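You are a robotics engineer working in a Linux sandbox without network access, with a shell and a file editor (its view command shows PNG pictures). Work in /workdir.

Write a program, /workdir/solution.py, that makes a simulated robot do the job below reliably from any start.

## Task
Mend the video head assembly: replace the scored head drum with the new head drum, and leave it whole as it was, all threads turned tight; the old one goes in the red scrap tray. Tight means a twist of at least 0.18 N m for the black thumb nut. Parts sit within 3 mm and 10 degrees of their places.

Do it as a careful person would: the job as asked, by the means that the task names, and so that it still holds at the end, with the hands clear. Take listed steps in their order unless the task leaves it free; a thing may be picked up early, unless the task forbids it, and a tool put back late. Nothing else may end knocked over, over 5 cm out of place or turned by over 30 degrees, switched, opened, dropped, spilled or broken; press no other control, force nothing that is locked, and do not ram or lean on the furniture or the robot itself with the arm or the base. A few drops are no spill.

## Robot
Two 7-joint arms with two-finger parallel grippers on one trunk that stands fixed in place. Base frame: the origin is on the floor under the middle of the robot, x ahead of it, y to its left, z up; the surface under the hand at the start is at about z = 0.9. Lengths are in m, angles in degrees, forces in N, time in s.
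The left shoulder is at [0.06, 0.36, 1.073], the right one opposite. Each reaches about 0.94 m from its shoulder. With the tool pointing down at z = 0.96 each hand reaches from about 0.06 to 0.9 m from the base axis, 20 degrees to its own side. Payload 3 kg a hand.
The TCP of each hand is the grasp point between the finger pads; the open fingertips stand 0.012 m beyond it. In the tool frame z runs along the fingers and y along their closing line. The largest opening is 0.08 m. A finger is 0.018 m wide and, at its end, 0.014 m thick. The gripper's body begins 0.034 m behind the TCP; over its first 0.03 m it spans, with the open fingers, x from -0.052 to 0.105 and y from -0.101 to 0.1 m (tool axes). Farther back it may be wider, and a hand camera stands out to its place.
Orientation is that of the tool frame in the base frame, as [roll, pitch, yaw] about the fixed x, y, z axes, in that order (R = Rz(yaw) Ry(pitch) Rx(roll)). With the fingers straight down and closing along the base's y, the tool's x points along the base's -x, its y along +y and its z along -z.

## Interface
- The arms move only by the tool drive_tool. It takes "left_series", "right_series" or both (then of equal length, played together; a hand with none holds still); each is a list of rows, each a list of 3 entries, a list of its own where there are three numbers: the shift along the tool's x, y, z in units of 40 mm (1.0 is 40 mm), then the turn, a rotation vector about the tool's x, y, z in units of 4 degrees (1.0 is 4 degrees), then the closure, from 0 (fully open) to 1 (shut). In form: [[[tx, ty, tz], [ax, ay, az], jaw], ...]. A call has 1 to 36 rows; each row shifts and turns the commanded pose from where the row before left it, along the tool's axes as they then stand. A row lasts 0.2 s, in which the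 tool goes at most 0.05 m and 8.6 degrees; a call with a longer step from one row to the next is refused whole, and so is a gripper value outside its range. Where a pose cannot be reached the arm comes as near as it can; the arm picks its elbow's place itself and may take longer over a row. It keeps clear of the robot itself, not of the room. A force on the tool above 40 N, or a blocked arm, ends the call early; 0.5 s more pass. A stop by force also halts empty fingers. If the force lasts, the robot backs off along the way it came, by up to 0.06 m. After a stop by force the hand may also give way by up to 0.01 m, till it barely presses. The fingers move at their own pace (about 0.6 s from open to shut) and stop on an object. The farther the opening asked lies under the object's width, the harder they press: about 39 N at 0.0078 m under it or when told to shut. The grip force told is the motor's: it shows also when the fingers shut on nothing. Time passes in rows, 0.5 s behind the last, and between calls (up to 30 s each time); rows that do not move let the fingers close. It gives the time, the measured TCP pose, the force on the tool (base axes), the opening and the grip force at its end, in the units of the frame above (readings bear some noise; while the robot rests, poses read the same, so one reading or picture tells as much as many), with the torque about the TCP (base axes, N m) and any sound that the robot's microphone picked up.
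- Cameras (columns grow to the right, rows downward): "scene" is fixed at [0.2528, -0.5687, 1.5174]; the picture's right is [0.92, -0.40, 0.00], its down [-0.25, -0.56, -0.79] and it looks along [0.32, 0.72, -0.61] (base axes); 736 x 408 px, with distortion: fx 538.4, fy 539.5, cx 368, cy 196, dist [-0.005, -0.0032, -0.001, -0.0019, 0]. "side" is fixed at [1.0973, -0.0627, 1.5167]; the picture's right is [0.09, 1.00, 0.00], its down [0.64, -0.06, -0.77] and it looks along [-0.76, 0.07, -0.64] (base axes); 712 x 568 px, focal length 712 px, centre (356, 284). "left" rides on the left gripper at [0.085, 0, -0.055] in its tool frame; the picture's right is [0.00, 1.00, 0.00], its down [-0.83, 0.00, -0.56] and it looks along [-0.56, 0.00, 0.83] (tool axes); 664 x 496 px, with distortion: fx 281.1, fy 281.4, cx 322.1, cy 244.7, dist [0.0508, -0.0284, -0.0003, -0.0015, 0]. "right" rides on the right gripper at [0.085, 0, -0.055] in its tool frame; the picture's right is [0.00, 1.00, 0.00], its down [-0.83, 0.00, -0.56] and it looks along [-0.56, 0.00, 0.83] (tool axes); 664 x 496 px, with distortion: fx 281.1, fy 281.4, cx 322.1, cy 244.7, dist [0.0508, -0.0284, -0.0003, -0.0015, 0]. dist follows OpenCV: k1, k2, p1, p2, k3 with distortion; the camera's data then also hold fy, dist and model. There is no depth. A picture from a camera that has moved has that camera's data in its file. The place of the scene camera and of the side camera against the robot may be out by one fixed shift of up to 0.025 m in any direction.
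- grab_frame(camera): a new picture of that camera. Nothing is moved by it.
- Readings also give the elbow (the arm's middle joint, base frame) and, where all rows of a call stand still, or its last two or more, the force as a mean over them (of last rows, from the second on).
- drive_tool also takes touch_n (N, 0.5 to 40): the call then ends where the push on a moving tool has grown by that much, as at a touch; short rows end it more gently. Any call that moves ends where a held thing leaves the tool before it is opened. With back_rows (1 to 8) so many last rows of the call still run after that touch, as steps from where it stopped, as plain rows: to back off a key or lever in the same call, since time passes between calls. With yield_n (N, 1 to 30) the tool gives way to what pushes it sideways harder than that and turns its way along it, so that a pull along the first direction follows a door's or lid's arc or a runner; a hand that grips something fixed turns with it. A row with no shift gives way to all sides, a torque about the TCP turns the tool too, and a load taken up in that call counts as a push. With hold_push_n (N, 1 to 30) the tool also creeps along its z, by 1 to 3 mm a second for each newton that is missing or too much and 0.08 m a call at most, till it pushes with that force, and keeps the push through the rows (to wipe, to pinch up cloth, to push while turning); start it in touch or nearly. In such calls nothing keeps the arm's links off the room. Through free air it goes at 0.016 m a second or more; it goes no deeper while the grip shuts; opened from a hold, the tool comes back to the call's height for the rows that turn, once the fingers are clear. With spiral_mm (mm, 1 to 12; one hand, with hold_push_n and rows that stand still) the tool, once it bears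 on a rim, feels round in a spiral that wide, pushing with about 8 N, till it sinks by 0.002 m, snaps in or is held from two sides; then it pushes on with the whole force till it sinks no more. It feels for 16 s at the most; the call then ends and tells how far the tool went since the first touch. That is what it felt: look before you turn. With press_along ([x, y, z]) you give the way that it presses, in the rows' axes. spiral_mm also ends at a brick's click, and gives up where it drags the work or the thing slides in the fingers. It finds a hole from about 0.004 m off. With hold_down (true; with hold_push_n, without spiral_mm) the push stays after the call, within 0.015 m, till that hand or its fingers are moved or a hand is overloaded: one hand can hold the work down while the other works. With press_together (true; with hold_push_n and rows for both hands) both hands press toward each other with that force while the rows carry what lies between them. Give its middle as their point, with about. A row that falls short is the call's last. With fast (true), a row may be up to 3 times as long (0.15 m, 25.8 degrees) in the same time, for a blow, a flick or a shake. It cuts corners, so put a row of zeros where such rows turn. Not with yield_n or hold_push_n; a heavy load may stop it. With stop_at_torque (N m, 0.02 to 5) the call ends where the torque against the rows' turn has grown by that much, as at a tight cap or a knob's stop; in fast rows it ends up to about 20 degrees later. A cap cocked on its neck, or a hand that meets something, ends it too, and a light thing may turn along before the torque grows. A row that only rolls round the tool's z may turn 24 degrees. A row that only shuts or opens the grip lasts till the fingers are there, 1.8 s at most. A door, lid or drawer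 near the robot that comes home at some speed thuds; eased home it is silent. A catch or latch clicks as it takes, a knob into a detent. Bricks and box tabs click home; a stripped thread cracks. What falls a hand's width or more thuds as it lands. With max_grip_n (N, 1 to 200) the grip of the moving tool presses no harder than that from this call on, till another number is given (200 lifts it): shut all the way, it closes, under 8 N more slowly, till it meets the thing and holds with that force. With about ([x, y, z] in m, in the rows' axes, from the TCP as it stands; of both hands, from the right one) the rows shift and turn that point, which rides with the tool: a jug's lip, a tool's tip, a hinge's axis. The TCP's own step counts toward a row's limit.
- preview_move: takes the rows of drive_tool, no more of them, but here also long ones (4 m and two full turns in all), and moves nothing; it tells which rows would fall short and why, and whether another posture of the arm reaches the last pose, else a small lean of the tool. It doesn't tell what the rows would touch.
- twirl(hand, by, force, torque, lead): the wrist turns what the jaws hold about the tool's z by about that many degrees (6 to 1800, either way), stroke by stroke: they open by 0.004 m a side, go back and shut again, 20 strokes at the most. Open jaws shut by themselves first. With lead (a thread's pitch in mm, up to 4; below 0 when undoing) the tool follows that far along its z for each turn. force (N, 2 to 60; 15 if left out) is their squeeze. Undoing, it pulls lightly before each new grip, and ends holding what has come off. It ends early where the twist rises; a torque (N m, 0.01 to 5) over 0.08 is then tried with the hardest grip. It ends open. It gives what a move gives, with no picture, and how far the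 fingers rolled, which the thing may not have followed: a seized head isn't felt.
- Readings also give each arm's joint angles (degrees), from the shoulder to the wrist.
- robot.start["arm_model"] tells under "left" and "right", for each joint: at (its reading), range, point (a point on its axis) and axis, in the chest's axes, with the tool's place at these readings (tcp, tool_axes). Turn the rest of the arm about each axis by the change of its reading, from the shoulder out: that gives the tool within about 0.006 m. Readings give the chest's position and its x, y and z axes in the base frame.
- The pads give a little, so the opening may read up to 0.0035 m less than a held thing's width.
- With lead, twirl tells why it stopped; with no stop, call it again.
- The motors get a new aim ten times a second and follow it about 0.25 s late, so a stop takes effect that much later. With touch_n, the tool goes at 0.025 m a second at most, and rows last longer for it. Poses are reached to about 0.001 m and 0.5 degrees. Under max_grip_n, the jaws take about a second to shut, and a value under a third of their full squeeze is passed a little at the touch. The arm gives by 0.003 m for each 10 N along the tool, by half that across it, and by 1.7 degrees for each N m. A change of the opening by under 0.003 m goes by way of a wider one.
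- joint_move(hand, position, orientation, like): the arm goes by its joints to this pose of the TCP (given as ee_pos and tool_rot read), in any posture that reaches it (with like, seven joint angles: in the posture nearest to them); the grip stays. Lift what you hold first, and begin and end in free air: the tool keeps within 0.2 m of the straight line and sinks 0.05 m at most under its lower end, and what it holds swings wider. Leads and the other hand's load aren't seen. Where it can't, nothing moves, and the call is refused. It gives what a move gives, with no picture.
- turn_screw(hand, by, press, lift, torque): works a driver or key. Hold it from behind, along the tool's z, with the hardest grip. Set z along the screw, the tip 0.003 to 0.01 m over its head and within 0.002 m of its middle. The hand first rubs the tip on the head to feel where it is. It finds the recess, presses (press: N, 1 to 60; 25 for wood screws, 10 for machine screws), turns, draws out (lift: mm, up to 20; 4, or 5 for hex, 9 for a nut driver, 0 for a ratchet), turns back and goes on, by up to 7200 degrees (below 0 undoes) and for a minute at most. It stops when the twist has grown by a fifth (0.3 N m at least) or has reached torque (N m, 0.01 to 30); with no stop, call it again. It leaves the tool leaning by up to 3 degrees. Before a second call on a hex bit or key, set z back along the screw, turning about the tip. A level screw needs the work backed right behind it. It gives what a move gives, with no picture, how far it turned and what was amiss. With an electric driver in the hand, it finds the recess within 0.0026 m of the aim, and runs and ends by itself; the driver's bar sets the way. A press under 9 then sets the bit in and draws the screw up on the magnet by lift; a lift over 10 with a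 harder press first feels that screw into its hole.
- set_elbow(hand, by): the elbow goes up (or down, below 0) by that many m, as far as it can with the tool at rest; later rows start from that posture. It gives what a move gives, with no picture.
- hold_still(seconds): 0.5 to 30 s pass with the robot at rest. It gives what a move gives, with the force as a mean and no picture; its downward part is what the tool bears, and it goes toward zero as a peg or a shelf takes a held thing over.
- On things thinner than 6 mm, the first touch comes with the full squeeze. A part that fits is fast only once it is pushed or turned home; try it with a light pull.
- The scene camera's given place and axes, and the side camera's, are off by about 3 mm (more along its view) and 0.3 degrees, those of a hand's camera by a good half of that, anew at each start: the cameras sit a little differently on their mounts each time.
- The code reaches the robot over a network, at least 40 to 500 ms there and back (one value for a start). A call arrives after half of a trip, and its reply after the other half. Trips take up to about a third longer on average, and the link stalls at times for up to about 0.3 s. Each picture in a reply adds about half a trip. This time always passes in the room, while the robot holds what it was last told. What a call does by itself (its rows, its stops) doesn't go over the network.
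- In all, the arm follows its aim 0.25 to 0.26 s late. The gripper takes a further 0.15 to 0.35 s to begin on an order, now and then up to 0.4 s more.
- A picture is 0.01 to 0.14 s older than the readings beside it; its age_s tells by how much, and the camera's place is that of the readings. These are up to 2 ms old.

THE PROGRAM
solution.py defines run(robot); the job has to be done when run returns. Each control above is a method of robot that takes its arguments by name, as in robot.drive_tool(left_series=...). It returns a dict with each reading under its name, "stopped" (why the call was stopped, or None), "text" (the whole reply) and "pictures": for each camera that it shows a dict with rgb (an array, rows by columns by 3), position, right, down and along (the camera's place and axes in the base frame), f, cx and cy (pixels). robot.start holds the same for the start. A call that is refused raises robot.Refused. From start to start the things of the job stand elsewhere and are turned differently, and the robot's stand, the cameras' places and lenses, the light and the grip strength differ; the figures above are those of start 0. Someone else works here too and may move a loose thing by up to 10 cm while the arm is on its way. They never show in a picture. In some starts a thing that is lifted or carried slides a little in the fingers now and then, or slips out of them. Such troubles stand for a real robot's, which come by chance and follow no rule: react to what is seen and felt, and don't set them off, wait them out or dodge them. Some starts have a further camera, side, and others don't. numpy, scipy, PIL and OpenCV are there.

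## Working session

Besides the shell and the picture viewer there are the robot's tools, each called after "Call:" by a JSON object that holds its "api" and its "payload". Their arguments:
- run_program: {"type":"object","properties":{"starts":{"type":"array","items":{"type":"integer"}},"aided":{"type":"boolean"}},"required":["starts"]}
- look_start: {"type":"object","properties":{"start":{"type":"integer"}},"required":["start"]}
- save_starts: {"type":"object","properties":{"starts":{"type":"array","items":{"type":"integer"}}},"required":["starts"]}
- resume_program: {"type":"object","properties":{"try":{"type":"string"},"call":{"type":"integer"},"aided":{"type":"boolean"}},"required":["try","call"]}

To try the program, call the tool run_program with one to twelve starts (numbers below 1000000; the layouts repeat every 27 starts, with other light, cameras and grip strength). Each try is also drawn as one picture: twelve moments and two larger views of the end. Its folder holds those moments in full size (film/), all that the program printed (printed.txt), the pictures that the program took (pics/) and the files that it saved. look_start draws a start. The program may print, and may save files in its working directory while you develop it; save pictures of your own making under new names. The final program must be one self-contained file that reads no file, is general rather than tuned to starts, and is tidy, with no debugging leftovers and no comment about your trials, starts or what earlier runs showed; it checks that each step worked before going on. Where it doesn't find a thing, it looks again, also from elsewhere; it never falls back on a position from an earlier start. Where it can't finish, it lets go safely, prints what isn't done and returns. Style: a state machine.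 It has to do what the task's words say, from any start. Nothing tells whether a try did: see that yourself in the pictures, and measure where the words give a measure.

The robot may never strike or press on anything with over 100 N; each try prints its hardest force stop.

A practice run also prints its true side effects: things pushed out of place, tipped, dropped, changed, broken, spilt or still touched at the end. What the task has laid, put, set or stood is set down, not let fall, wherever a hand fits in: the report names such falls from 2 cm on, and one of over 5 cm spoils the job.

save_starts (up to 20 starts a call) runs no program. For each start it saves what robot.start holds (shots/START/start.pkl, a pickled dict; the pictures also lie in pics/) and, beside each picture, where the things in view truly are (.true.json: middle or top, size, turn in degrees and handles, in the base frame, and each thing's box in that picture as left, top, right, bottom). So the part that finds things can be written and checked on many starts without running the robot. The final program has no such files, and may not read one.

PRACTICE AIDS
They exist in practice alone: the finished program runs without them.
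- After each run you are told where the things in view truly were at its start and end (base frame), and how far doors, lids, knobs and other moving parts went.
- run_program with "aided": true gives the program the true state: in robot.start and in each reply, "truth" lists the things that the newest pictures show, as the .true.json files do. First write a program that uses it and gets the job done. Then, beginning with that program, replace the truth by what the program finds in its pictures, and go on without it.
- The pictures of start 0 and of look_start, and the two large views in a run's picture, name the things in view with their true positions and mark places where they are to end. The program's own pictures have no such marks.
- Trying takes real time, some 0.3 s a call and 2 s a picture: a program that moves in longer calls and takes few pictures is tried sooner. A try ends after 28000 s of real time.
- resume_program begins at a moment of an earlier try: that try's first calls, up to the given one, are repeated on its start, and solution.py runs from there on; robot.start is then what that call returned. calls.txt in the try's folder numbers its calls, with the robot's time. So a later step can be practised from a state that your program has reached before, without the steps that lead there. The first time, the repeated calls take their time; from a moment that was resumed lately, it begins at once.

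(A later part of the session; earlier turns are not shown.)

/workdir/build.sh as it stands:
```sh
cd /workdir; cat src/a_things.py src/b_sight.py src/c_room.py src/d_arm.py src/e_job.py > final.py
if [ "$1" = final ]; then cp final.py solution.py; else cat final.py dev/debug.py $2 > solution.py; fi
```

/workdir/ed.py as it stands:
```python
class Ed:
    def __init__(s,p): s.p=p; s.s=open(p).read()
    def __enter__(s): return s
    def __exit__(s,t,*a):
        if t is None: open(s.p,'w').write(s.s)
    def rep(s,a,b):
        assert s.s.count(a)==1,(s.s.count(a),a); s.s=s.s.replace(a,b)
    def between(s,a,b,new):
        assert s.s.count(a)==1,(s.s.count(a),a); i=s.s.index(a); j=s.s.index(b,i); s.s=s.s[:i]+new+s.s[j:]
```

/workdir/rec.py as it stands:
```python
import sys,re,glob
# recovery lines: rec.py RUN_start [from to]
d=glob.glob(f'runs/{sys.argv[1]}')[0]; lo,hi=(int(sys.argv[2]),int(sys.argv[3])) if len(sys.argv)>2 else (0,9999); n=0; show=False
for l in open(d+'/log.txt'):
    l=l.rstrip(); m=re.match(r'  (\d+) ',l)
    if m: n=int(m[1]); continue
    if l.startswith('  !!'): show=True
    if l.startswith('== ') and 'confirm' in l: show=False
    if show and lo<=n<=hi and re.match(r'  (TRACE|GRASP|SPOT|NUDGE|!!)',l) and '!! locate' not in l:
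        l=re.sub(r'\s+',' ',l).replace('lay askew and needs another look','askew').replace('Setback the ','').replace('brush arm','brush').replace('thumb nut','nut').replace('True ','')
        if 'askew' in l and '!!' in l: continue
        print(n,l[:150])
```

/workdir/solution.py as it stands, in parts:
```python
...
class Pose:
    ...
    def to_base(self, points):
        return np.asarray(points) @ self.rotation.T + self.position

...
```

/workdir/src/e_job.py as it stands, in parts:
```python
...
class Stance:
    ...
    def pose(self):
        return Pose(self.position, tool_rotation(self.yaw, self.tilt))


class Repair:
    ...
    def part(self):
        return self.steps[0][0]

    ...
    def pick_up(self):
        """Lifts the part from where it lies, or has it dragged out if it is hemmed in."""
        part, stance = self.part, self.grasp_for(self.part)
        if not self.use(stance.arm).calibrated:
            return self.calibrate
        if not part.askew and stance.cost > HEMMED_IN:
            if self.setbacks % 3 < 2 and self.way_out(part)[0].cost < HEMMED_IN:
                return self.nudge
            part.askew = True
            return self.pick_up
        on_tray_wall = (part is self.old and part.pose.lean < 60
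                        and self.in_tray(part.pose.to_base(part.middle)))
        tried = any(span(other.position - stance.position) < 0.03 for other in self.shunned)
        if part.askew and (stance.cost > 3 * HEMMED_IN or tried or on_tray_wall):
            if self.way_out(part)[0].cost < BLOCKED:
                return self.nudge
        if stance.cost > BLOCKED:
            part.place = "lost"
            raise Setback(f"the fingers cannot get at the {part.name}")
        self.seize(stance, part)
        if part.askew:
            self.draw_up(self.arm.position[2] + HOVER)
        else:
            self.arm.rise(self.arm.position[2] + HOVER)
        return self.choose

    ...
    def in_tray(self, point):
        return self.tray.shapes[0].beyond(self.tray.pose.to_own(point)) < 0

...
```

Call:
{"api": "run_program", "payload": {"starts": [76,80,87,88,89,90,91,92], "aided": true}}

```text
start 76: the program ran to its end; ended at 441 s after 113 calls; force stops 0; side effects: none; picture: runs/040_start76/film.png
truly, at the start (base frame, m): video head stand middle [0.678, 0.017, 0.946], turned -78.0 degrees; new head drum middle [0.562, 0.22, 0.908], turned 165.0 degrees; brass flywheel disc middle [0.679, 0.014, 0.972], turned -78.0 degrees; black thumb nut middle [0.679, 0.014, 0.985], turned -78.0 degrees; orange brush arm middle [0.673, 0.042, 0.991], turned -78.0 degrees; scored head drum middle [0.679, 0.014, 0.958], turned -78.0 degrees; red scrap tray top [0.627, -0.135, 0.904], turned -78.0 degrees; red scrap tray middle [0.627, -0.135, 0.912], turned -78.0 degrees; lens cloth middle [0.623, -0.322, 0.9]; rechargeable cell middle [0.813, 0.24, 0.93], turned -90.0 degrees; rechargeable cell middle [0.813, 0.29, 0.93], turned -90.0 degrees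; rechargeable cell middle [0.813, 0.34, 0.93], turned -90.0 degrees; rechargeable cell middle [0.847, 0.29, 0.93], turned -90.0 degrees; rechargeable cell middle [0.847, 0.34, 0.93], turned -90.0 degrees; cell block middle [0.83, 0.29, 0.912], turned -90.0 degrees; cell tester test key middle [0.817, 0.14, 0.921], slid to -0.0 (shut 0.0, open 0.002)
truly, at the end (base frame, m): video head stand middle [0.678, 0.017, 0.946], turned -79.0 degrees; new head drum middle [0.562, 0.22, 0.908], turned 165.0 degrees; brass flywheel disc middle [0.573, 0.336, 0.906], turned -79.0 degrees; black thumb nut middle [0.668, 0.288, 0.907], turned 70.0 degrees; orange brush arm middle [0.673, 0.17, 0.91], turned -79.0 degrees; scored head drum middle [0.646, -0.124, 0.912], turned -168.0 degrees; red scrap tray top [0.629, -0.136, 0.904], turned -78.0 degrees; lens cloth middle [0.623, -0.322, 0.9]; tape drawer middle [0.679, -0.35, 0.775], slid to 0.0 (shut 0.0, open 0.36); camera battery middle [0.82, 0.5, 0.936], turned -90.0 degrees; camera battery middle [0.82, 0.43, 0.936], turned -90.0 degrees; red scrap tray middle [0.629, -0.136, 0.912], turned -78.0 degrees; rechargeable cell middle [0.813, 0.34, 0.93], turned -90.0 degrees
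truly, parts that move: cell tester test key slides from 0 (shut) to 2 (open) mm: -0 at the start, -0 to -0 on the way, -0 at the end; parcel scale tare button slides from 0 (shut) to 2 (open) mm: -0 at the start, -0 to -0 on the way, -0 at the end; label printer power switch turns from -7 (shut) to 7 (open) degrees: -7 at the start, -7 to -7 on the way, -7 at the end; tape drawer slides from 0 (shut) to 360 (open) mm: 0 at the start, 0 to 0 on the way, 0 at the end
Trying again: INJECTED drop of the scored drum at 47
Trying again: the scored drum was hemmed in
Done: the new drum is in, the nut is tight and the scored drum lies in the tray.

start 80: the program ran to its end; ended at 516 s after 127 calls; force stops 0; side effects: none; picture: runs/040_start80/film.png
truly, at the start (base frame, m): video head stand middle [0.568, -0.086, 0.946], turned -83.0 degrees; new head drum middle [0.766, -0.101, 0.908], turned -82.0 degrees; brass flywheel disc middle [0.569, -0.089, 0.972], turned -83.0 degrees; black thumb nut middle [0.569, -0.089, 0.985], turned -83.0 degrees; orange brush arm middle [0.565, -0.061, 0.991], turned -83.0 degrees; scored head drum middle [0.569, -0.089, 0.958], turned -83.0 degrees; red scrap tray top [0.713, -0.262, 0.904], turned -92.0 degrees; lens cloth middle [0.623, -0.422, 0.9]; red scrap tray middle [0.713, -0.262, 0.912], turned -92.0 degrees; rechargeable cell middle [0.813, 0.14, 0.93], turned -90.0 degrees
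truly, at the end (base frame, m): video head stand middle [0.568, -0.086, 0.946], turned -83.0 degrees; new head drum middle [0.766, -0.101, 0.908], turned -82.0 degrees; brass flywheel disc middle [0.555, 0.193, 0.906], turned -82.0 degrees; black thumb nut middle [0.573, 0.097, 0.907], turned 41.0 degrees; orange brush arm middle [0.67, 0.025, 0.91], turned -83.0 degrees; scored head drum middle [0.666, -0.236, 0.912], turned 135.0 degrees; red scrap tray top [0.684, -0.251, 0.904], turned -89.0 degrees; lens cloth middle [0.623, -0.422, 0.9]; red scrap tray middle [0.684, -0.251, 0.912], turned -89.0 degrees; tape drawer middle [0.679, -0.45, 0.775], slid to 0.0 (shut 0.0, open 0.36); camera battery middle [0.82, 0.4, 0.936], turned -90.0 degrees
truly, parts that move: cell tester test key slides from 0 (shut) to 2 (open) mm: -0 at the start, -0 to -0 on the way, -0 at the end; media drawer slides from 0 (shut) to 360 (open) mm: 0 at the start, 0 to 0 on the way, 0 at the end; parcel scale tare button slides from 0 (shut) to 2 (open) mm: -0 at the start, -0 to -0 on the way, -0 at the end; tape drawer slides from 0 (shut) to 360 (open) mm: 0 at the start, 0 to 0 on the way, 0 at the end
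Trying again: INJECTED drop of the scored drum at 45
Trying again: the scored drum was hemmed in
Trying again: the scored drum was hemmed in
Done: the new drum is in, the nut is tight and the scored drum lies in the tray.

start 87: the program ran to its end; ended at 739 s after 229 calls; force stops 0; side effects: none; picture: runs/040_start87/film.png
truly, at the start (base frame, m): video head stand middle [0.783, -0.065, 0.946], turned -83.0 degrees; new head drum middle [0.646, -0.039, 0.908], turned 177.0 degrees; brass flywheel disc middle [0.783, -0.067, 0.972], turned -83.0 degrees; black thumb nut middle [0.783, -0.067, 0.985], turned -83.0 degrees; orange brush arm middle [0.78, -0.039, 0.991], turned -83.0 degrees; scored head drum middle [0.783, -0.067, 0.958], turned -83.0 degrees; red scrap tray top [0.727, -0.243, 0.904], turned -89.0 degrees; red scrap tray middle [0.727, -0.243, 0.912], turned -89.0 degrees; lens cloth middle [0.723, -0.422, 0.9]; polarising filter middle [0.92, -0.23, 0.903], turned 0.0 degrees; cleaning sponge middle [0.93, -0.35, 0.914], turned -90.0 degrees; lens cap middle [0.95, -0.12, 0.984], turned 0.0 degrees
truly, at the end (base frame, m): video head stand middle [0.783, -0.065, 0.946], turned -83.0 degrees; new head drum middle [0.646, -0.039, 0.908], turned 177.0 degrees; brass flywheel disc middle [0.621, 0.144, 0.906], turned -86.0 degrees; black thumb nut middle [0.652, -0.127, 0.907], turned -8.0 degrees; orange brush arm middle [0.688, 0.077, 0.91], turned 28.0 degrees; scored head drum middle [0.708, -0.208, 0.912], turned -136.0 degrees; red scrap tray top [0.708, -0.21, 0.904], turned -88.0 degrees; lens cloth middle [0.723, -0.422, 0.9]; red scrap tray middle [0.708, -0.21, 0.912], turned -88.0 degrees
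truly, parts that move: media drawer slides from 0 (shut) to 360 (open) mm: 0 at the start, 0 to 0 on the way, 0 at the end; cell tester test key slides from 0 (shut) to 2 (open) mm: -0 at the start, -0 to -0 on the way, -0 at the end; parcel scale tare button slides from 0 (shut) to 2 (open) mm: -0 at the start, -0 to -0 on the way, -0 at the end
Trying again: the brush arm slipped out of the fingers
Trying again: the brush arm lay askew and needs another look
Trying again: the fingers did not close on the brush arm
Trying again: the brush arm lay askew and needs another look
Trying again: INJECTED drop of the scored drum at 49
Trying again: the scored drum was hemmed in
Trying again: the scored drum lay askew and needs another look
Done: the new drum is in, the nut is tight and the scored drum lies in the tray.

start 88: the program ran to its end; ended at 456 s after 108 calls; force stops 0; side effects: none; picture: runs/040_start88/film.png
truly, at the start (base frame, m): video head stand middle [0.576, 0.052, 0.946], turned -77.0 degrees; new head drum middle [0.72, 0.012, 0.908], turned 121.0 degrees; brass flywheel disc middle [0.577, 0.049, 0.972], turned -77.0 degrees; black thumb nut middle [0.577, 0.049, 0.985], turned -77.0 degrees; orange brush arm middle [0.571, 0.077, 0.991], turned -77.0 degrees; scored head drum middle [0.577, 0.049, 0.958], turned -77.0 degrees; red scrap tray top [0.615, -0.145, 0.904], turned -71.0 degrees; red scrap tray middle [0.615, -0.145, 0.912], turned -71.0 degrees; lens cap middle [0.85, -0.02, 0.984], turned 0.0 degrees; lens cloth middle [0.623, -0.322, 0.9]; cleaning sponge middle [0.83, -0.25, 0.914], turned -90.0 degrees; polarising filter middle [0.82, -0.13, 0.903], turned 0.0 degrees; camera lens middle [0.85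, -0.02, 0.937], turned 0.0 degrees; rechargeable cell middle [0.813, 0.24, 0.93], turned -90.0 degrees; rechargeable cell middle [0.813, 0.29, 0.93], turned -90.0 degrees; rechargeable cell middle [0.813, 0.34, 0.93], turned -90.0 degrees
truly, at the end (base frame, m): video head stand middle [0.576, 0.052, 0.946], turned -78.0 degrees; new head drum middle [0.72, 0.012, 0.908], turned 121.0 degrees; brass flywheel disc middle [0.636, 0.305, 0.906], turned -77.0 degrees; black thumb nut middle [0.572, 0.224, 0.907], turned 63.0 degrees; orange brush arm middle [0.673, 0.169, 0.91], turned -78.0 degrees; scored head drum middle [0.619, -0.13, 0.912], turned -114.0 degrees; red scrap tray top [0.615, -0.145, 0.904], turned -71.0 degrees; lens cloth middle [0.623, -0.322, 0.9]; tape drawer middle [0.679, -0.35, 0.775], slid to 0.0 (shut 0.0, open 0.36); red scrap tray middle [0.615, -0.145, 0.912], turned -71.0 degrees; camera battery middle [0.82, 0.5, 0.936], turned -90.0 degrees; camera battery middle [0.82, 0.43, 0.936], turned -90.0 degrees; rechargeable cell middle [0.813, 0.34, 0.93], turned -90.0 degrees
truly, parts that move: cell tester test key slides from 0 (shut) to 2 (open) mm: -0 at the start, -0 to -0 on the way, -0 at the end; parcel scale tare button slides from 0 (shut) to 2 (open) mm: -0 at the start, -0 to -0 on the way, -0 at the end; media drawer slides from 0 (shut) to 360 (open) mm: 0 at the start, 0 to 0 on the way, 0 at the end; tape drawer slides from 0 (shut) to 360 (open) mm: 0 at the start, 0 to 0 on the way, 0 at the end
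Trying again: INJECTED drop of the scored drum at 49
Trying again: the scored drum was hemmed in
Done: the new drum is in, the nut is tight and the scored drum lies in the tray.

start 89: the program ran to its end; ended at 696 s after 192 calls; force stops 0; side effects: none; picture: runs/040_start89/film.png
truly, at the start (base frame, m): video head stand middle [0.706, -0.038, 0.946], turned -77.0 degrees; new head drum middle [0.655, 0.154, 0.908], turned 162.0 degrees; brass flywheel disc middle [0.707, -0.041, 0.972], turned -77.0 degrees; black thumb nut middle [0.707, -0.041, 0.985], turned -77.0 degrees; orange brush arm middle [0.7, -0.014, 0.991], turned -77.0 degrees; scored head drum middle [0.707, -0.041, 0.958], turned -77.0 degrees; red scrap tray top [0.752, -0.192, 0.904], turned -75.0 degrees; lens cloth middle [0.673, -0.372, 0.9]; red scrap tray middle [0.752, -0.192, 0.912], turned -75.0 degrees; cleaning sponge middle [0.88, -0.3, 0.914], turned -90.0 degrees; rechargeable cell middle [0.863, 0.24, 0.93], turned -90.0 degrees; rechargeable cell middle [0.863, 0.29, 0.93], turned -90.0 degrees; polarising filter middle [0.87, -0.18, 0.903], turned 0.0 degrees; rechargeable cell middle [0.863, 0.19, 0.93], turned -90.0 degrees; tape drawer middle [0.729, -0.4, 0.775], slid to 0.0 (shut 0.0, open 0.36); camera battery middle [0.87, 0.38, 0.936], turned -90.0 degrees
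truly, at the end (base frame, m): video head stand middle [0.706, -0.038, 0.946], turned -77.0 degrees; new head drum middle [0.655, 0.154, 0.908], turned 162.0 degrees; brass flywheel disc middle [0.572, -0.064, 0.906], turned -48.0 degrees; black thumb nut middle [0.572, 0.065, 0.907], turned 43.0 degrees; orange brush arm middle [0.607, -0.183, 0.91], turned -77.0 degrees; scored head drum middle [0.81, -0.038, 0.926], turned -110.0 degrees; red scrap tray top [0.819, -0.114, 0.904], turned -40.0 degrees; lens cloth middle [0.673, -0.372, 0.9]; tape drawer middle [0.729, -0.4, 0.775], slid to 0.0 (shut 0.0, open 0.36)
truly, parts that move: tape drawer slides from 0 (shut) to 360 (open) mm: 0 at the start, 0 to 0 on the way, 0 at the end; cell tester test key slides from 0 (shut) to 2 (open) mm: -0 at the start, -0 to -0 on the way, -0 at the end; media drawer slides from 0 (shut) to 360 (open) mm: 0 at the start, 0 to 0 on the way, 0 at the end; parcel scale tare button slides from 0 (shut) to 2 (open) mm: -0 at the start, -0 to -0 on the way, -0 at the end; label printer power switch turns from -7 (shut) to 7 (open) degrees: -7 at the start, -7 to -7 on the way, -7 at the end
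Trying again: INJECTED drop of the scored drum at 41
Trying again: the scored drum was hemmed in
Trying again: the scored drum was hemmed in
Trying again: the scored drum was hemmed in
Stopping: the scored drum is not to be found
Not done: scored drum to the tray

start 90: the program ran to its end; ended at 396 s after 104 calls; force stops 0; side effects: none; picture: runs/040_start90/film.png
truly, at the start (base frame, m): video head stand middle [0.68, 0.02, 0.946], turned -91.0 degrees; new head drum middle [0.793, 0.178, 0.908], turned -137.0 degrees; brass flywheel disc middle [0.679, 0.017, 0.972], turned -91.0 degrees; black thumb nut middle [0.679, 0.017, 0.985], turned -91.0 degrees; orange brush arm middle [0.68, 0.046, 0.991], turned -91.0 degrees; scored head drum middle [0.679, 0.017, 0.958], turned -91.0 degrees; red scrap tray top [0.74, -0.13, 0.904], turned -170.0 degrees; lens cloth middle [0.723, -0.372, 0.9]; red scrap tray middle [0.74, -0.13, 0.912], turned -170.0 degrees; cleaning sponge middle [0.93, -0.3, 0.914], turned -90.0 degrees; polarising filter middle [0.92, -0.18, 0.903], turned 0.0 degrees; lens cap middle [0.95, -0.07, 0.984], turned 0.0 degrees
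truly, at the end (base frame, m): video head stand middle [0.679, 0.02, 0.946], turned -91.0 degrees; new head drum middle [0.793, 0.178, 0.908], turned -137.0 degrees; brass flywheel disc middle [0.669, 0.352, 0.906], turned -91.0 degrees; black thumb nut middle [0.732, 0.272, 0.907], turned 71.0 degrees; orange brush arm middle [0.668, 0.17, 0.91], turned -91.0 degrees; scored head drum middle [0.722, -0.138, 0.912], turned 160.0 degrees; red scrap tray top [0.739, -0.129, 0.904], turned -170.0 degrees; lens cloth middle [0.723, -0.372, 0.9]
truly, parts that move: cell tester test key slides from 0 (shut) to 2 (open) mm: -0 at the start, -0 to -0 on the way, -0 at the end; media drawer slides from 0 (shut) to 360 (open) mm: 0 at the start, 0 to 0 on the way, 0 at the end
Trying again: INJECTED drop of the scored drum at 42
Done: the new drum is in, the nut is tight and the scored drum lies in the tray.

start 91: the program ran to its end; ended at 469 s after 166 calls; force stops 0; side effects: none; picture: runs/040_start91/film.png
truly, at the start (base frame, m): video head stand middle [0.686, -0.013, 0.946], turned -86.0 degrees; new head drum middle [0.562, 0.058, 0.908], turned -42.0 degrees; brass flywheel disc middle [0.686, -0.016, 0.972], turned -86.0 degrees; black thumb nut middle [0.686, -0.016, 0.985], turned -86.0 degrees; orange brush arm middle [0.684, 0.012, 0.991], turned -86.0 degrees; scored head drum middle [0.686, -0.016, 0.958], turned -86.0 degrees; red scrap tray top [0.703, -0.209, 0.904], turned -91.0 degrees; rechargeable cell middle [0.813, 0.24, 0.93], turned -90.0 degrees; rechargeable cell middle [0.813, 0.19, 0.93], turned -90.0 degrees; rechargeable cell middle [0.813, 0.29, 0.93], turned -90.0 degrees; rechargeable cell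 middle [0.847, 0.24, 0.93], turned -90.0 degrees; cell block middle [0.83, 0.24, 0.912], turned -90.0 degrees; rechargeable cell middle [0.847, 0.29, 0.93], turned -90.0 degrees; lens cloth middle [0.623, -0.372, 0.9]; camera battery middle [0.82, 0.38, 0.936], turned -90.0 degrees; cell tester test key middle [0.817, 0.09, 0.921], slid to -0.0 (shut 0.0, open 0.002)
truly, at the end (base frame, m): video head stand middle [0.685, -0.013, 0.946], turned -86.0 degrees; new head drum middle [0.562, 0.058, 0.908], turned -42.0 degrees; brass flywheel disc middle [0.556, -0.048, 0.906], turned -101.0 degrees; black thumb nut middle [0.588, 0.16, 0.907], turned 59.0 degrees; orange brush arm middle [0.574, -0.152, 0.91], turned -86.0 degrees; scored head drum middle [0.703, -0.209, 0.912], turned 131.0 degrees; red scrap tray top [0.704, -0.211, 0.904], turned -92.0 degrees; lens cloth middle [0.623, -0.372, 0.9]; tape drawer middle [0.679, -0.4, 0.775], slid to 0.0 (shut 0.0, open 0.36); camera battery middle [0.82, 0.45, 0.936], turned -90.0 degrees; red scrap tray middle [0.704, -0.211, 0.912], turned -92.0 degrees; camera battery middle [0.82, 0.38, 0.936], turned -90.0 degrees
truly, parts that move: cell tester test key slides from 0 (shut) to 2 (open) mm: -0 at the start, -0 to -0 on the way, -0 at the end; media drawer slides from 0 (shut) to 360 (open) mm: 0 at the start, 0 to 0 on the way, 0 at the end; parcel scale tare button slides from 0 (shut) to 2 (open) mm: -0 at the start, -0 to -0 on the way, -0 at the end; label printer print key slides from 0 (shut) to 2 (open) mm: -0 at the start, -0 to -0 on the way, -0 at the end; tape drawer slides from 0 (shut) to 360 (open) mm: 0 at the start, 0 to 0 on the way, 0 at the end
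Trying again: the scored drum slipped out of the fingers
Trying again: INJECTED drop of the scored drum at 53
Trying again: the scored drum lay askew and needs another look
Done: the new drum is in, the nut is tight and the scored drum lies in the tray.

start 92: the program ran to its end; ended at 403 s after 101 calls; force stops 0; side effects: none; picture: runs/040_start92/film.png
truly, at the start (base frame, m): video head stand middle [0.741, 0.029, 0.946], turned -91.0 degrees; new head drum middle [0.65, 0.165, 0.908], turned -130.0 degrees; brass flywheel disc middle [0.741, 0.026, 0.972], turned -91.0 degrees; black thumb nut middle [0.741, 0.026, 0.985], turned -91.0 degrees; orange brush arm middle [0.742, 0.054, 0.991], turned -91.0 degrees; scored head drum middle [0.741, 0.026, 0.958], turned -91.0 degrees; red scrap tray top [0.723, -0.15, 0.904], turned -107.0 degrees; lens cloth middle [0.673, -0.322, 0.9]; red scrap tray middle [0.723, -0.15, 0.912], turned -107.0 degrees; cleaning sponge middle [0.88, -0.25, 0.914], turned -90.0 degrees; rechargeable cell middle [0.863, 0.24, 0.93], turned -90.0 degrees
truly, at the end (base frame, m): video head stand middle [0.741, 0.029, 0.946], turned -91.0 degrees; new head drum middle [0.65, 0.165, 0.908], turned -130.0 degrees; brass flywheel disc middle [0.621, 0.288, 0.906], turned -91.0 degrees; black thumb nut middle [0.716, 0.256, 0.907], turned 64.0 degrees; orange brush arm middle [0.604, -0.055, 0.91], turned -91.0 degrees; scored head drum middle [0.714, -0.13, 0.912], turned -94.0 degrees; red scrap tray top [0.723, -0.149, 0.904], turned -107.0 degrees; lens cloth middle [0.673, -0.322, 0.9]
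truly, parts that move: cell tester test key slides from 0 (shut) to 2 (open) mm: -0 at the start, -0 to -0 on the way, -0 at the end; parcel scale tare button slides from 0 (shut) to 2 (open) mm: -0 at the start, -0 to -0 on the way, -0 at the end
Trying again: INJECTED drop of the scored drum at 39
Done: the new drum is in, the nut is tight and the scored drum lies in the tray.
```

```bash
cd /workdir && python3 rec.py 040_start89 | tail -70
```

```text
91  !! scrap: Setback INJECTED drop of the scored drum at 41
99  TRACE scored drum bench askew=err=[ 0.1 0.8 -0. ] yaw=39.6 lean=1.0/0 at=[115.1 37.6 32. ]
99  GRASP right [ 769.1 -145.2 934. ] yaw=-4 tilt=0 cost=1.14
99  NUDGE right [ 761.1 -145.2 950.4] yaw=0 tilt=0 cost=0.32
99  NUDGE shift [22.5 39. 0. ]
99  NUDGE right [ 761.1 -145.2 950.4] yaw=0 tilt=0 cost=0.32
99  NUDGE shift [22.5 39. 0. ]
104  !! nudge: scored drum was hemmed in
111  TRACE scored drum bench askew=err=[ 0.4 -0. 0.3] yaw=127.6 lean=1.2/0 at=[88.4 63.4 32.3]
111  GRASP right [ 788.4 -113. 932.3] yaw=156 tilt=0 cost=0.93
111  NUDGE right [ 793. -113. 952.5] yaw=0 tilt=15 cost=1.74
111  NUDGE shift [22.5 39. 0. ]
111  NUDGE right [ 793. -113. 952.5] yaw=0 tilt=15 cost=1.74
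111  NUDGE shift [22.5 39. 0. ]
116  !! nudge: scored drum was hemmed in
124  TRACE scored drum bench askew=err=[-0.1 0.5 -0.2] yaw=83.1 lean=1.1/0 at=[60. 90.9 31.8]
124  GRASP right [808.9 -79.5 931.8] yaw=143 tilt=-15 cost=1.38
124  NUDGE right [812.9 -77.2 951.9] yaw=30 tilt=15 cost=1.92
124  NUDGE shift [ 0. 45. 0.]
124  NUDGE right [812.9 -77.2 951.9] yaw=30 tilt=15 cost=1.92
124  NUDGE shift [ 0. 45. 0.]
129  !! nudge: scored drum was hemmed in
143  TRACE False scored drum lost askew=err=[ -1.1 -41.5 5.8] yaw=80.1 lean=1.1/50 at=[59.8 91. 31.8]
155  TRACE False scored drum lost askew=err=[ -1.1 -41.5 5.8] yaw=80.1 lean=1.1/50 at=[59.6 90.8 31.8]
167  TRACE False scored drum lost askew=err=[ -1.1 -41.5 5.8] yaw=80.1 lean=1.1/50 at=[61.2 90.6 31.8]
179  TRACE False scored drum lost askew=err=[ -1.1 -41.5 5.8] yaw=80.1 lean=1.1/50 at=[59.8 91. 31.8]
191  TRACE False scored drum lost askew=err=[ -1.1 -41.5 5.8] yaw=80.1 lean=1.1/50 at=[59.8 90.9 31.8]
191  !! find: Unfinished the scored drum is not to be found
```

View /workdir/runs/040_start89/film.png

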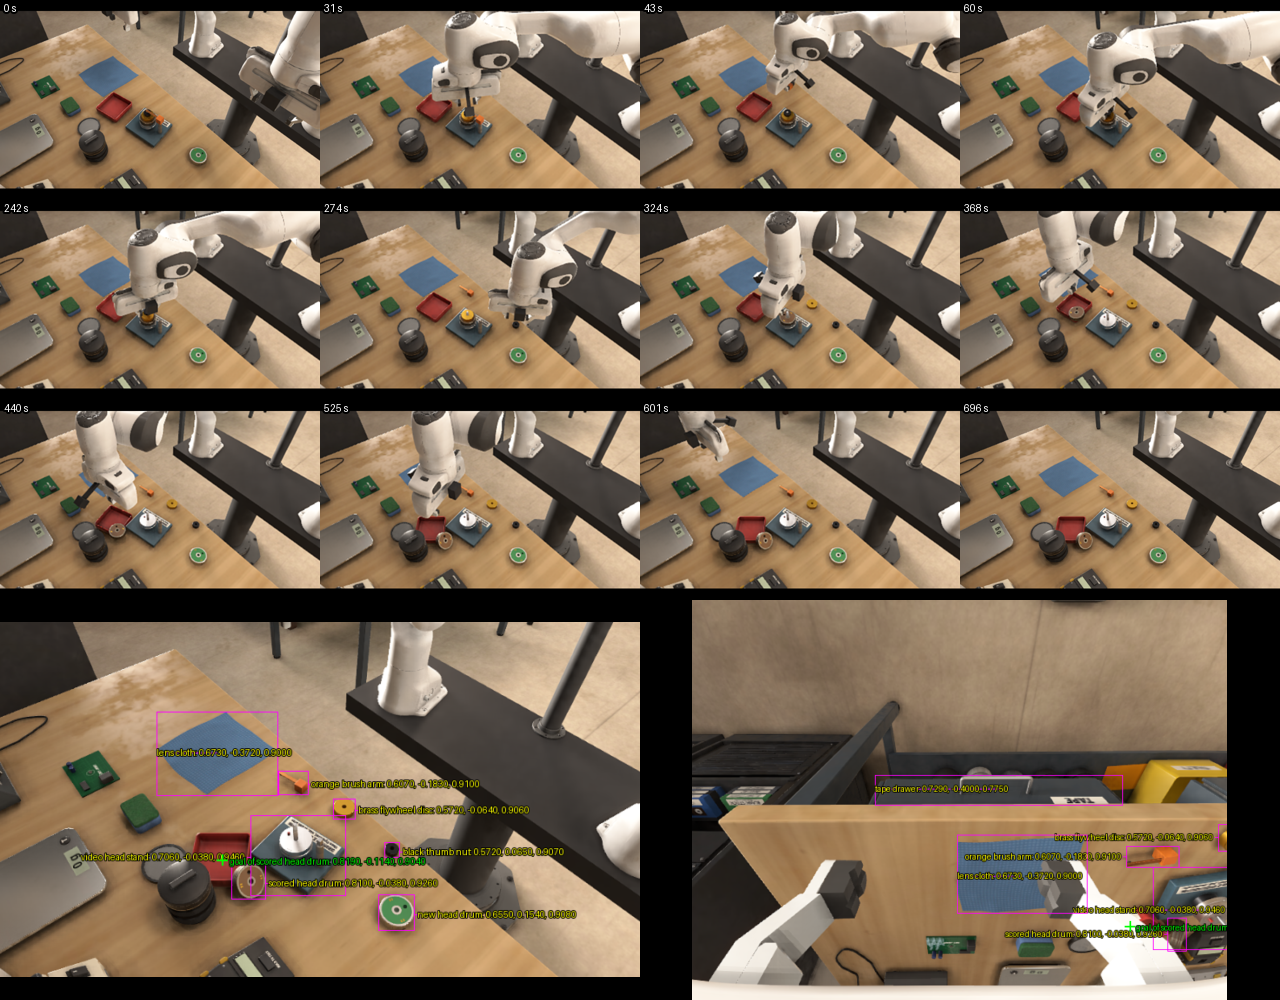

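```bash
cd /workdir && for s in 76 80 87 88 91; do echo == $s; python3 rec.py 040_start$s | grep -A40 INJECTED | uniq | cut -c1-150; done
```

```text
== 76
83  !! scrap: Setback INJECTED drop of the scored drum at 47
97  TRACE scored drum bench askew=err=[-0.2 -0. -0.7] yaw=173.2 lean=0.3/0 at=[113.4 -37.9 31.3]
97  GRASP right [ 663.8 -105. 931.3] yaw=-54 tilt=0 cost=0.84
97  NUDGE right [ 663.8 -105. 949.5] yaw=-45 tilt=0 cost=0.00
97  NUDGE shift [-31.8 -31.8 0. ]
97  NUDGE right [ 663.8 -105. 949.5] yaw=-45 tilt=0 cost=0.00
97  NUDGE shift [-31.8 -31.8 0. ]
102  !! nudge: scored drum was hemmed in
109  TRACE scored drum tray askew=False err=[-0.1 -0.2 0. ] yaw=108.2 lean=0.0/0 at=[128.1 -59. 12. ]
== 80
92  !! scrap: Setback INJECTED drop of the scored drum at 45
99  TRACE scored drum bench askew=err=[ 0.5 -1. -0.3] yaw=-134.0 lean=0.2/0 at=[157.9 93.7 31.7]
99  GRASP right [ 681.5 -234. 931.7] yaw=63 tilt=0 cost=1.08
99  NUDGE right [ 681.5 -234. 949.8] yaw=-60 tilt=0 cost=0.00
99  NUDGE shift [-43.5 11.6 0. ]
99  NUDGE right [ 681.5 -234. 949.8] yaw=-60 tilt=0 cost=0.00
99  NUDGE shift [-43.5 11.6 0. ]
104  !! nudge: scored drum was hemmed in
111  TRACE scored drum bench askew=err=[-0.1 -0.2 -0.4] yaw=-137.1 lean=0.1/0 at=[143.8 63.5 31.6]
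111  GRASP right [ 649.9 -224.2 931.6] yaw=66 tilt=0 cost=1.16
111  NUDGE right [ 649.9 -224.2 949.7] yaw=-60 tilt=0 cost=0.00
111  NUDGE shift [ 31.8 -31.8 0. ]
111  NUDGE right [ 649.9 -224.2 949.7] yaw=-60 tilt=0 cost=0.00
111  NUDGE shift [ 31.8 -31.8 0. ]
116  !! nudge: scored drum was hemmed in
123  TRACE scored drum tray askew=False err=[ 0.5 -0.2 0. ] yaw=165.0 lean=0.0/0 at=[158.2 78.3 12. ]
== 87
161  !! scrap: Setback INJECTED drop of the scored drum at 49
168  TRACE scored drum bench askew=err=[ 0.4 0.8 -0.2] yaw=94.0 lean=0.2/0 at=[122.8 -45.7 31.8]
168  GRASP right [ 752.4 -194.2 931.8] yaw=-32 tilt=0 cost=0.84
168  NUDGE right [ 752.4 -194.2 949.9] yaw=0 tilt=0 cost=0.00
168  NUDGE shift [-22.5 39. 0. ]
168  NUDGE right [ 752.4 -194.2 949.9] yaw=0 tilt=0 cost=0.00
168  NUDGE shift [-22.5 39. 0. ]
173  !! nudge: scored drum was hemmed in
186  TRACE scored drum bench askew=err=[-0.1 1.1 -0.6] yaw=94.1 lean=12.7/13 at=[ 82.2 -62.4 31.4]
186  GRASP right [ 730.9 -155.9 943.4] yaw=92 tilt=0 cost=1.72
196  SPOT right [ 810.3 -273.1 921.8] yaw=32 tilt=13 cost=2.59
209  TRACE scored drum bench askew=False err=[0.2 0.5 0. ] yaw=94.2 lean=0.0/0 at=[206.9 3.6 8. ]
209  GRASP right [ 811.2 -271.5 915.5] yaw=120 tilt=0 cost=0.11
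== 88
78  !! scrap: Setback INJECTED drop of the scored drum at 49
92  TRACE scored drum bench askew=err=[-0.2 -0.2 -0.5] yaw=147.8 lean=28.9/27 at=[166.5 4.1 23.5]
92  GRASP right [ 608.9 -110.1 930.9] yaw=-22 tilt=-20 cost=5.59
92  NUDGE right [ 616.8 -113.2 953.8] yaw=-45 tilt=0 cost=0.00
92  NUDGE shift [ -0. -45. 0.]
92  NUDGE right [ 616.8 -113.2 953.8] yaw=-45 tilt=0 cost=0.00
92  NUDGE shift [ -0. -45. 0.]
97  !! nudge: scored drum was hemmed in
104  TRACE scored drum tray askew=False err=[ 0.2 -0.2 0. ] yaw=-5.4 lean=0.0/0 at=[183.7 2.5 12. ]
== 91
113  !! scrap: Setback INJECTED drop of the scored drum at 53
121  TRACE scored drum bench askew=err=[-0.1 0.8 -0.4] yaw=68.5 lean=45.6/48 at=[137.1 16.2 25.6]
121  GRASP right [ 711.1 -145.1 936.7] yaw=88 tilt=-10 cost=2.46
132  SPOT right [ 616.3 -143.9 923. ] yaw=-2 tilt=32 cost=3.00
145  TRACE scored drum bench askew=False err=[0.4 0.1 0. ] yaw=-177.6 lean=0.0/0 at=[122.9 -72.4 8. ]
145  GRASP right [ 621.4 -142.9 915.5] yaw=180 tilt=0 cost=0.28
```

```bash
cd /workdir && PYTHONPATH=. python3 - <<'EOF'
from ed import Ed
with Ed('src/e_job.py') as e:
    e.rep("""        on_tray_wall = (part is self.old and part.pose.lean < 60
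                        and self.in_tray(part.pose.to_base(part.middle)))""","""        half_in_tray = (part is self.old and 15 < part.pose.lean < 60 and self.setbacks < 3
                        and self.in_tray(part.pose.to_base(part.middle)))""")
    e.rep("tried or on_tray_wall","tried or half_in_tray")
EOF
awk 'length>100 {print FILENAME": "FNR}' src/*.py; sh build.sh final; python3 -c "import solution"; grep -n "open(\|truth\|pickle\|import " solution.py | grep -v "arm.open\|def open\|)).open"; grep -n "#" solution.py
```

```text
7:from dataclasses import dataclass, replace
8:from functools import cache
9:from itertools import product
11:import cv2
12:import numpy as np
13:from scipy.spatial.transform import Rotation
42:# ---------------------------------------------------------------------------- the things
56:DULL = (105, 95, 82)        # between the wood and the stand's plate
66:    around: tuple = None        # the colour beside it, where its outline is plain to see
68:    shiny: bool = False         # then any change of colour counts as its outline
69:    sharp: bool = False         # then its upright sides belong to its outline
70:    wall: float = 1.0           # its thickness, if it is hollow
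159:    shapes: list                # its body comes first
160:    face: float                 # height of the face by which it is searched for
161:    period: float = 0           # the turn after which it looks the same; 0 if it is round
162:    width: float = 0.0          # between the fingers
163:    seat: tuple = None          # its place on the stand
164:    signs: tuple = ()           # height, colour and radius of patches that give it away
165:    proof: float = 0.0          # the share of its outline that must show once it has fallen
166:    reversible: bool = False    # whether it may stay upside down
167:    place: str = "bench"        # bench, stand, hand, tray or lost
168:    askew: bool = False         # it has fallen, and must be set straight on the open bench
250:# ---------------------------------------------------------------------------------- sight
252:# Brightness and two colour differences; colour counts for more, as shadows change it less.
265:        self.mount = mount          # shift and turn of the camera, shared by a hand's views
266:        self.screen = screen        # (shapes, pose, margin) of a thing that is in the way
405:# How far a fit may be expected to go: shifts in m, then turns in radians.
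410:CONVINCING = 0.5            # the share of its outline by which a thing counts as found
411:LIKELY = 0.65               # the share that is enough where a fallen part is expected
412:PLAIN = 0.72                # the share that leaves no doubt
420:    found: int                  # outline points that lie on an edge in the pictures
421:    shown: int                  # outline points that the pictures should show
638:# ---------------------------------------------------------------------- room for the hand
752:# ------------------------------------------------------------------------------- the arms
754:WIDE = 0.08                 # the largest opening
755:REACH = 0.717               # from the shoulder to the wrist
756:WRIST_TURN = (-195, 105)    # the left tool's yaw against the arm's direction; right mirrored
774:        self.readings = readings            # shared by both arms
781:        self.part = self.hold = None        # what it holds, and how, in the tool's frame
782:        self.girth = 0.0                    # the width of that between the fingers
838:        outward = tilt * np.cos(np.radians(turn))       # far that way the wrist turns over
952:# -------------------------------------------------------------------------------- the job
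954:GRASP = 0.0155              # the TCP's height over the foot of a part that it holds
955:HOVER = 0.045               # how far over its goal the hand stops to look
956:OVERVIEW = BENCH + 0.145    # the TCP's height for looking at the stand or the tray
958:PITCH = 1.25                # of the spindle's thread, in mm
959:TIGHT = 0.25                # N m that the thumb nut must bear; well over the 0.18 asked
960:BINDING = 0.15              # N m at which the loose nut counts as binding
961:NUT_RISE = 0.0075           # how far over its seat the nut meets the thread
965:RELAY = 3.0                 # the cost of putting a part down to take it anew
966:HEMMED_IN = 10.0            # the cost of a grasp at which the part is first fetched out
967:BLOCKED = 60.0              # the cost at which the hand would surely run into something
968:ATTEMPTS = 14               # for one step; three times as many for the whole job
1010:        self.setbacks = 0       # in the present step
1012:        self.misfits = 0        # with the present grasp
1013:        self.shunned = []       # stances at which the hand met something
1014:        self.refitted = []      # parts that were taken off again as they looked wrong
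1037:    # States
1250:    # What is where
1432:    # Looking
1466:    # Planning
1690:    # Moving
1760:    # Handling
```

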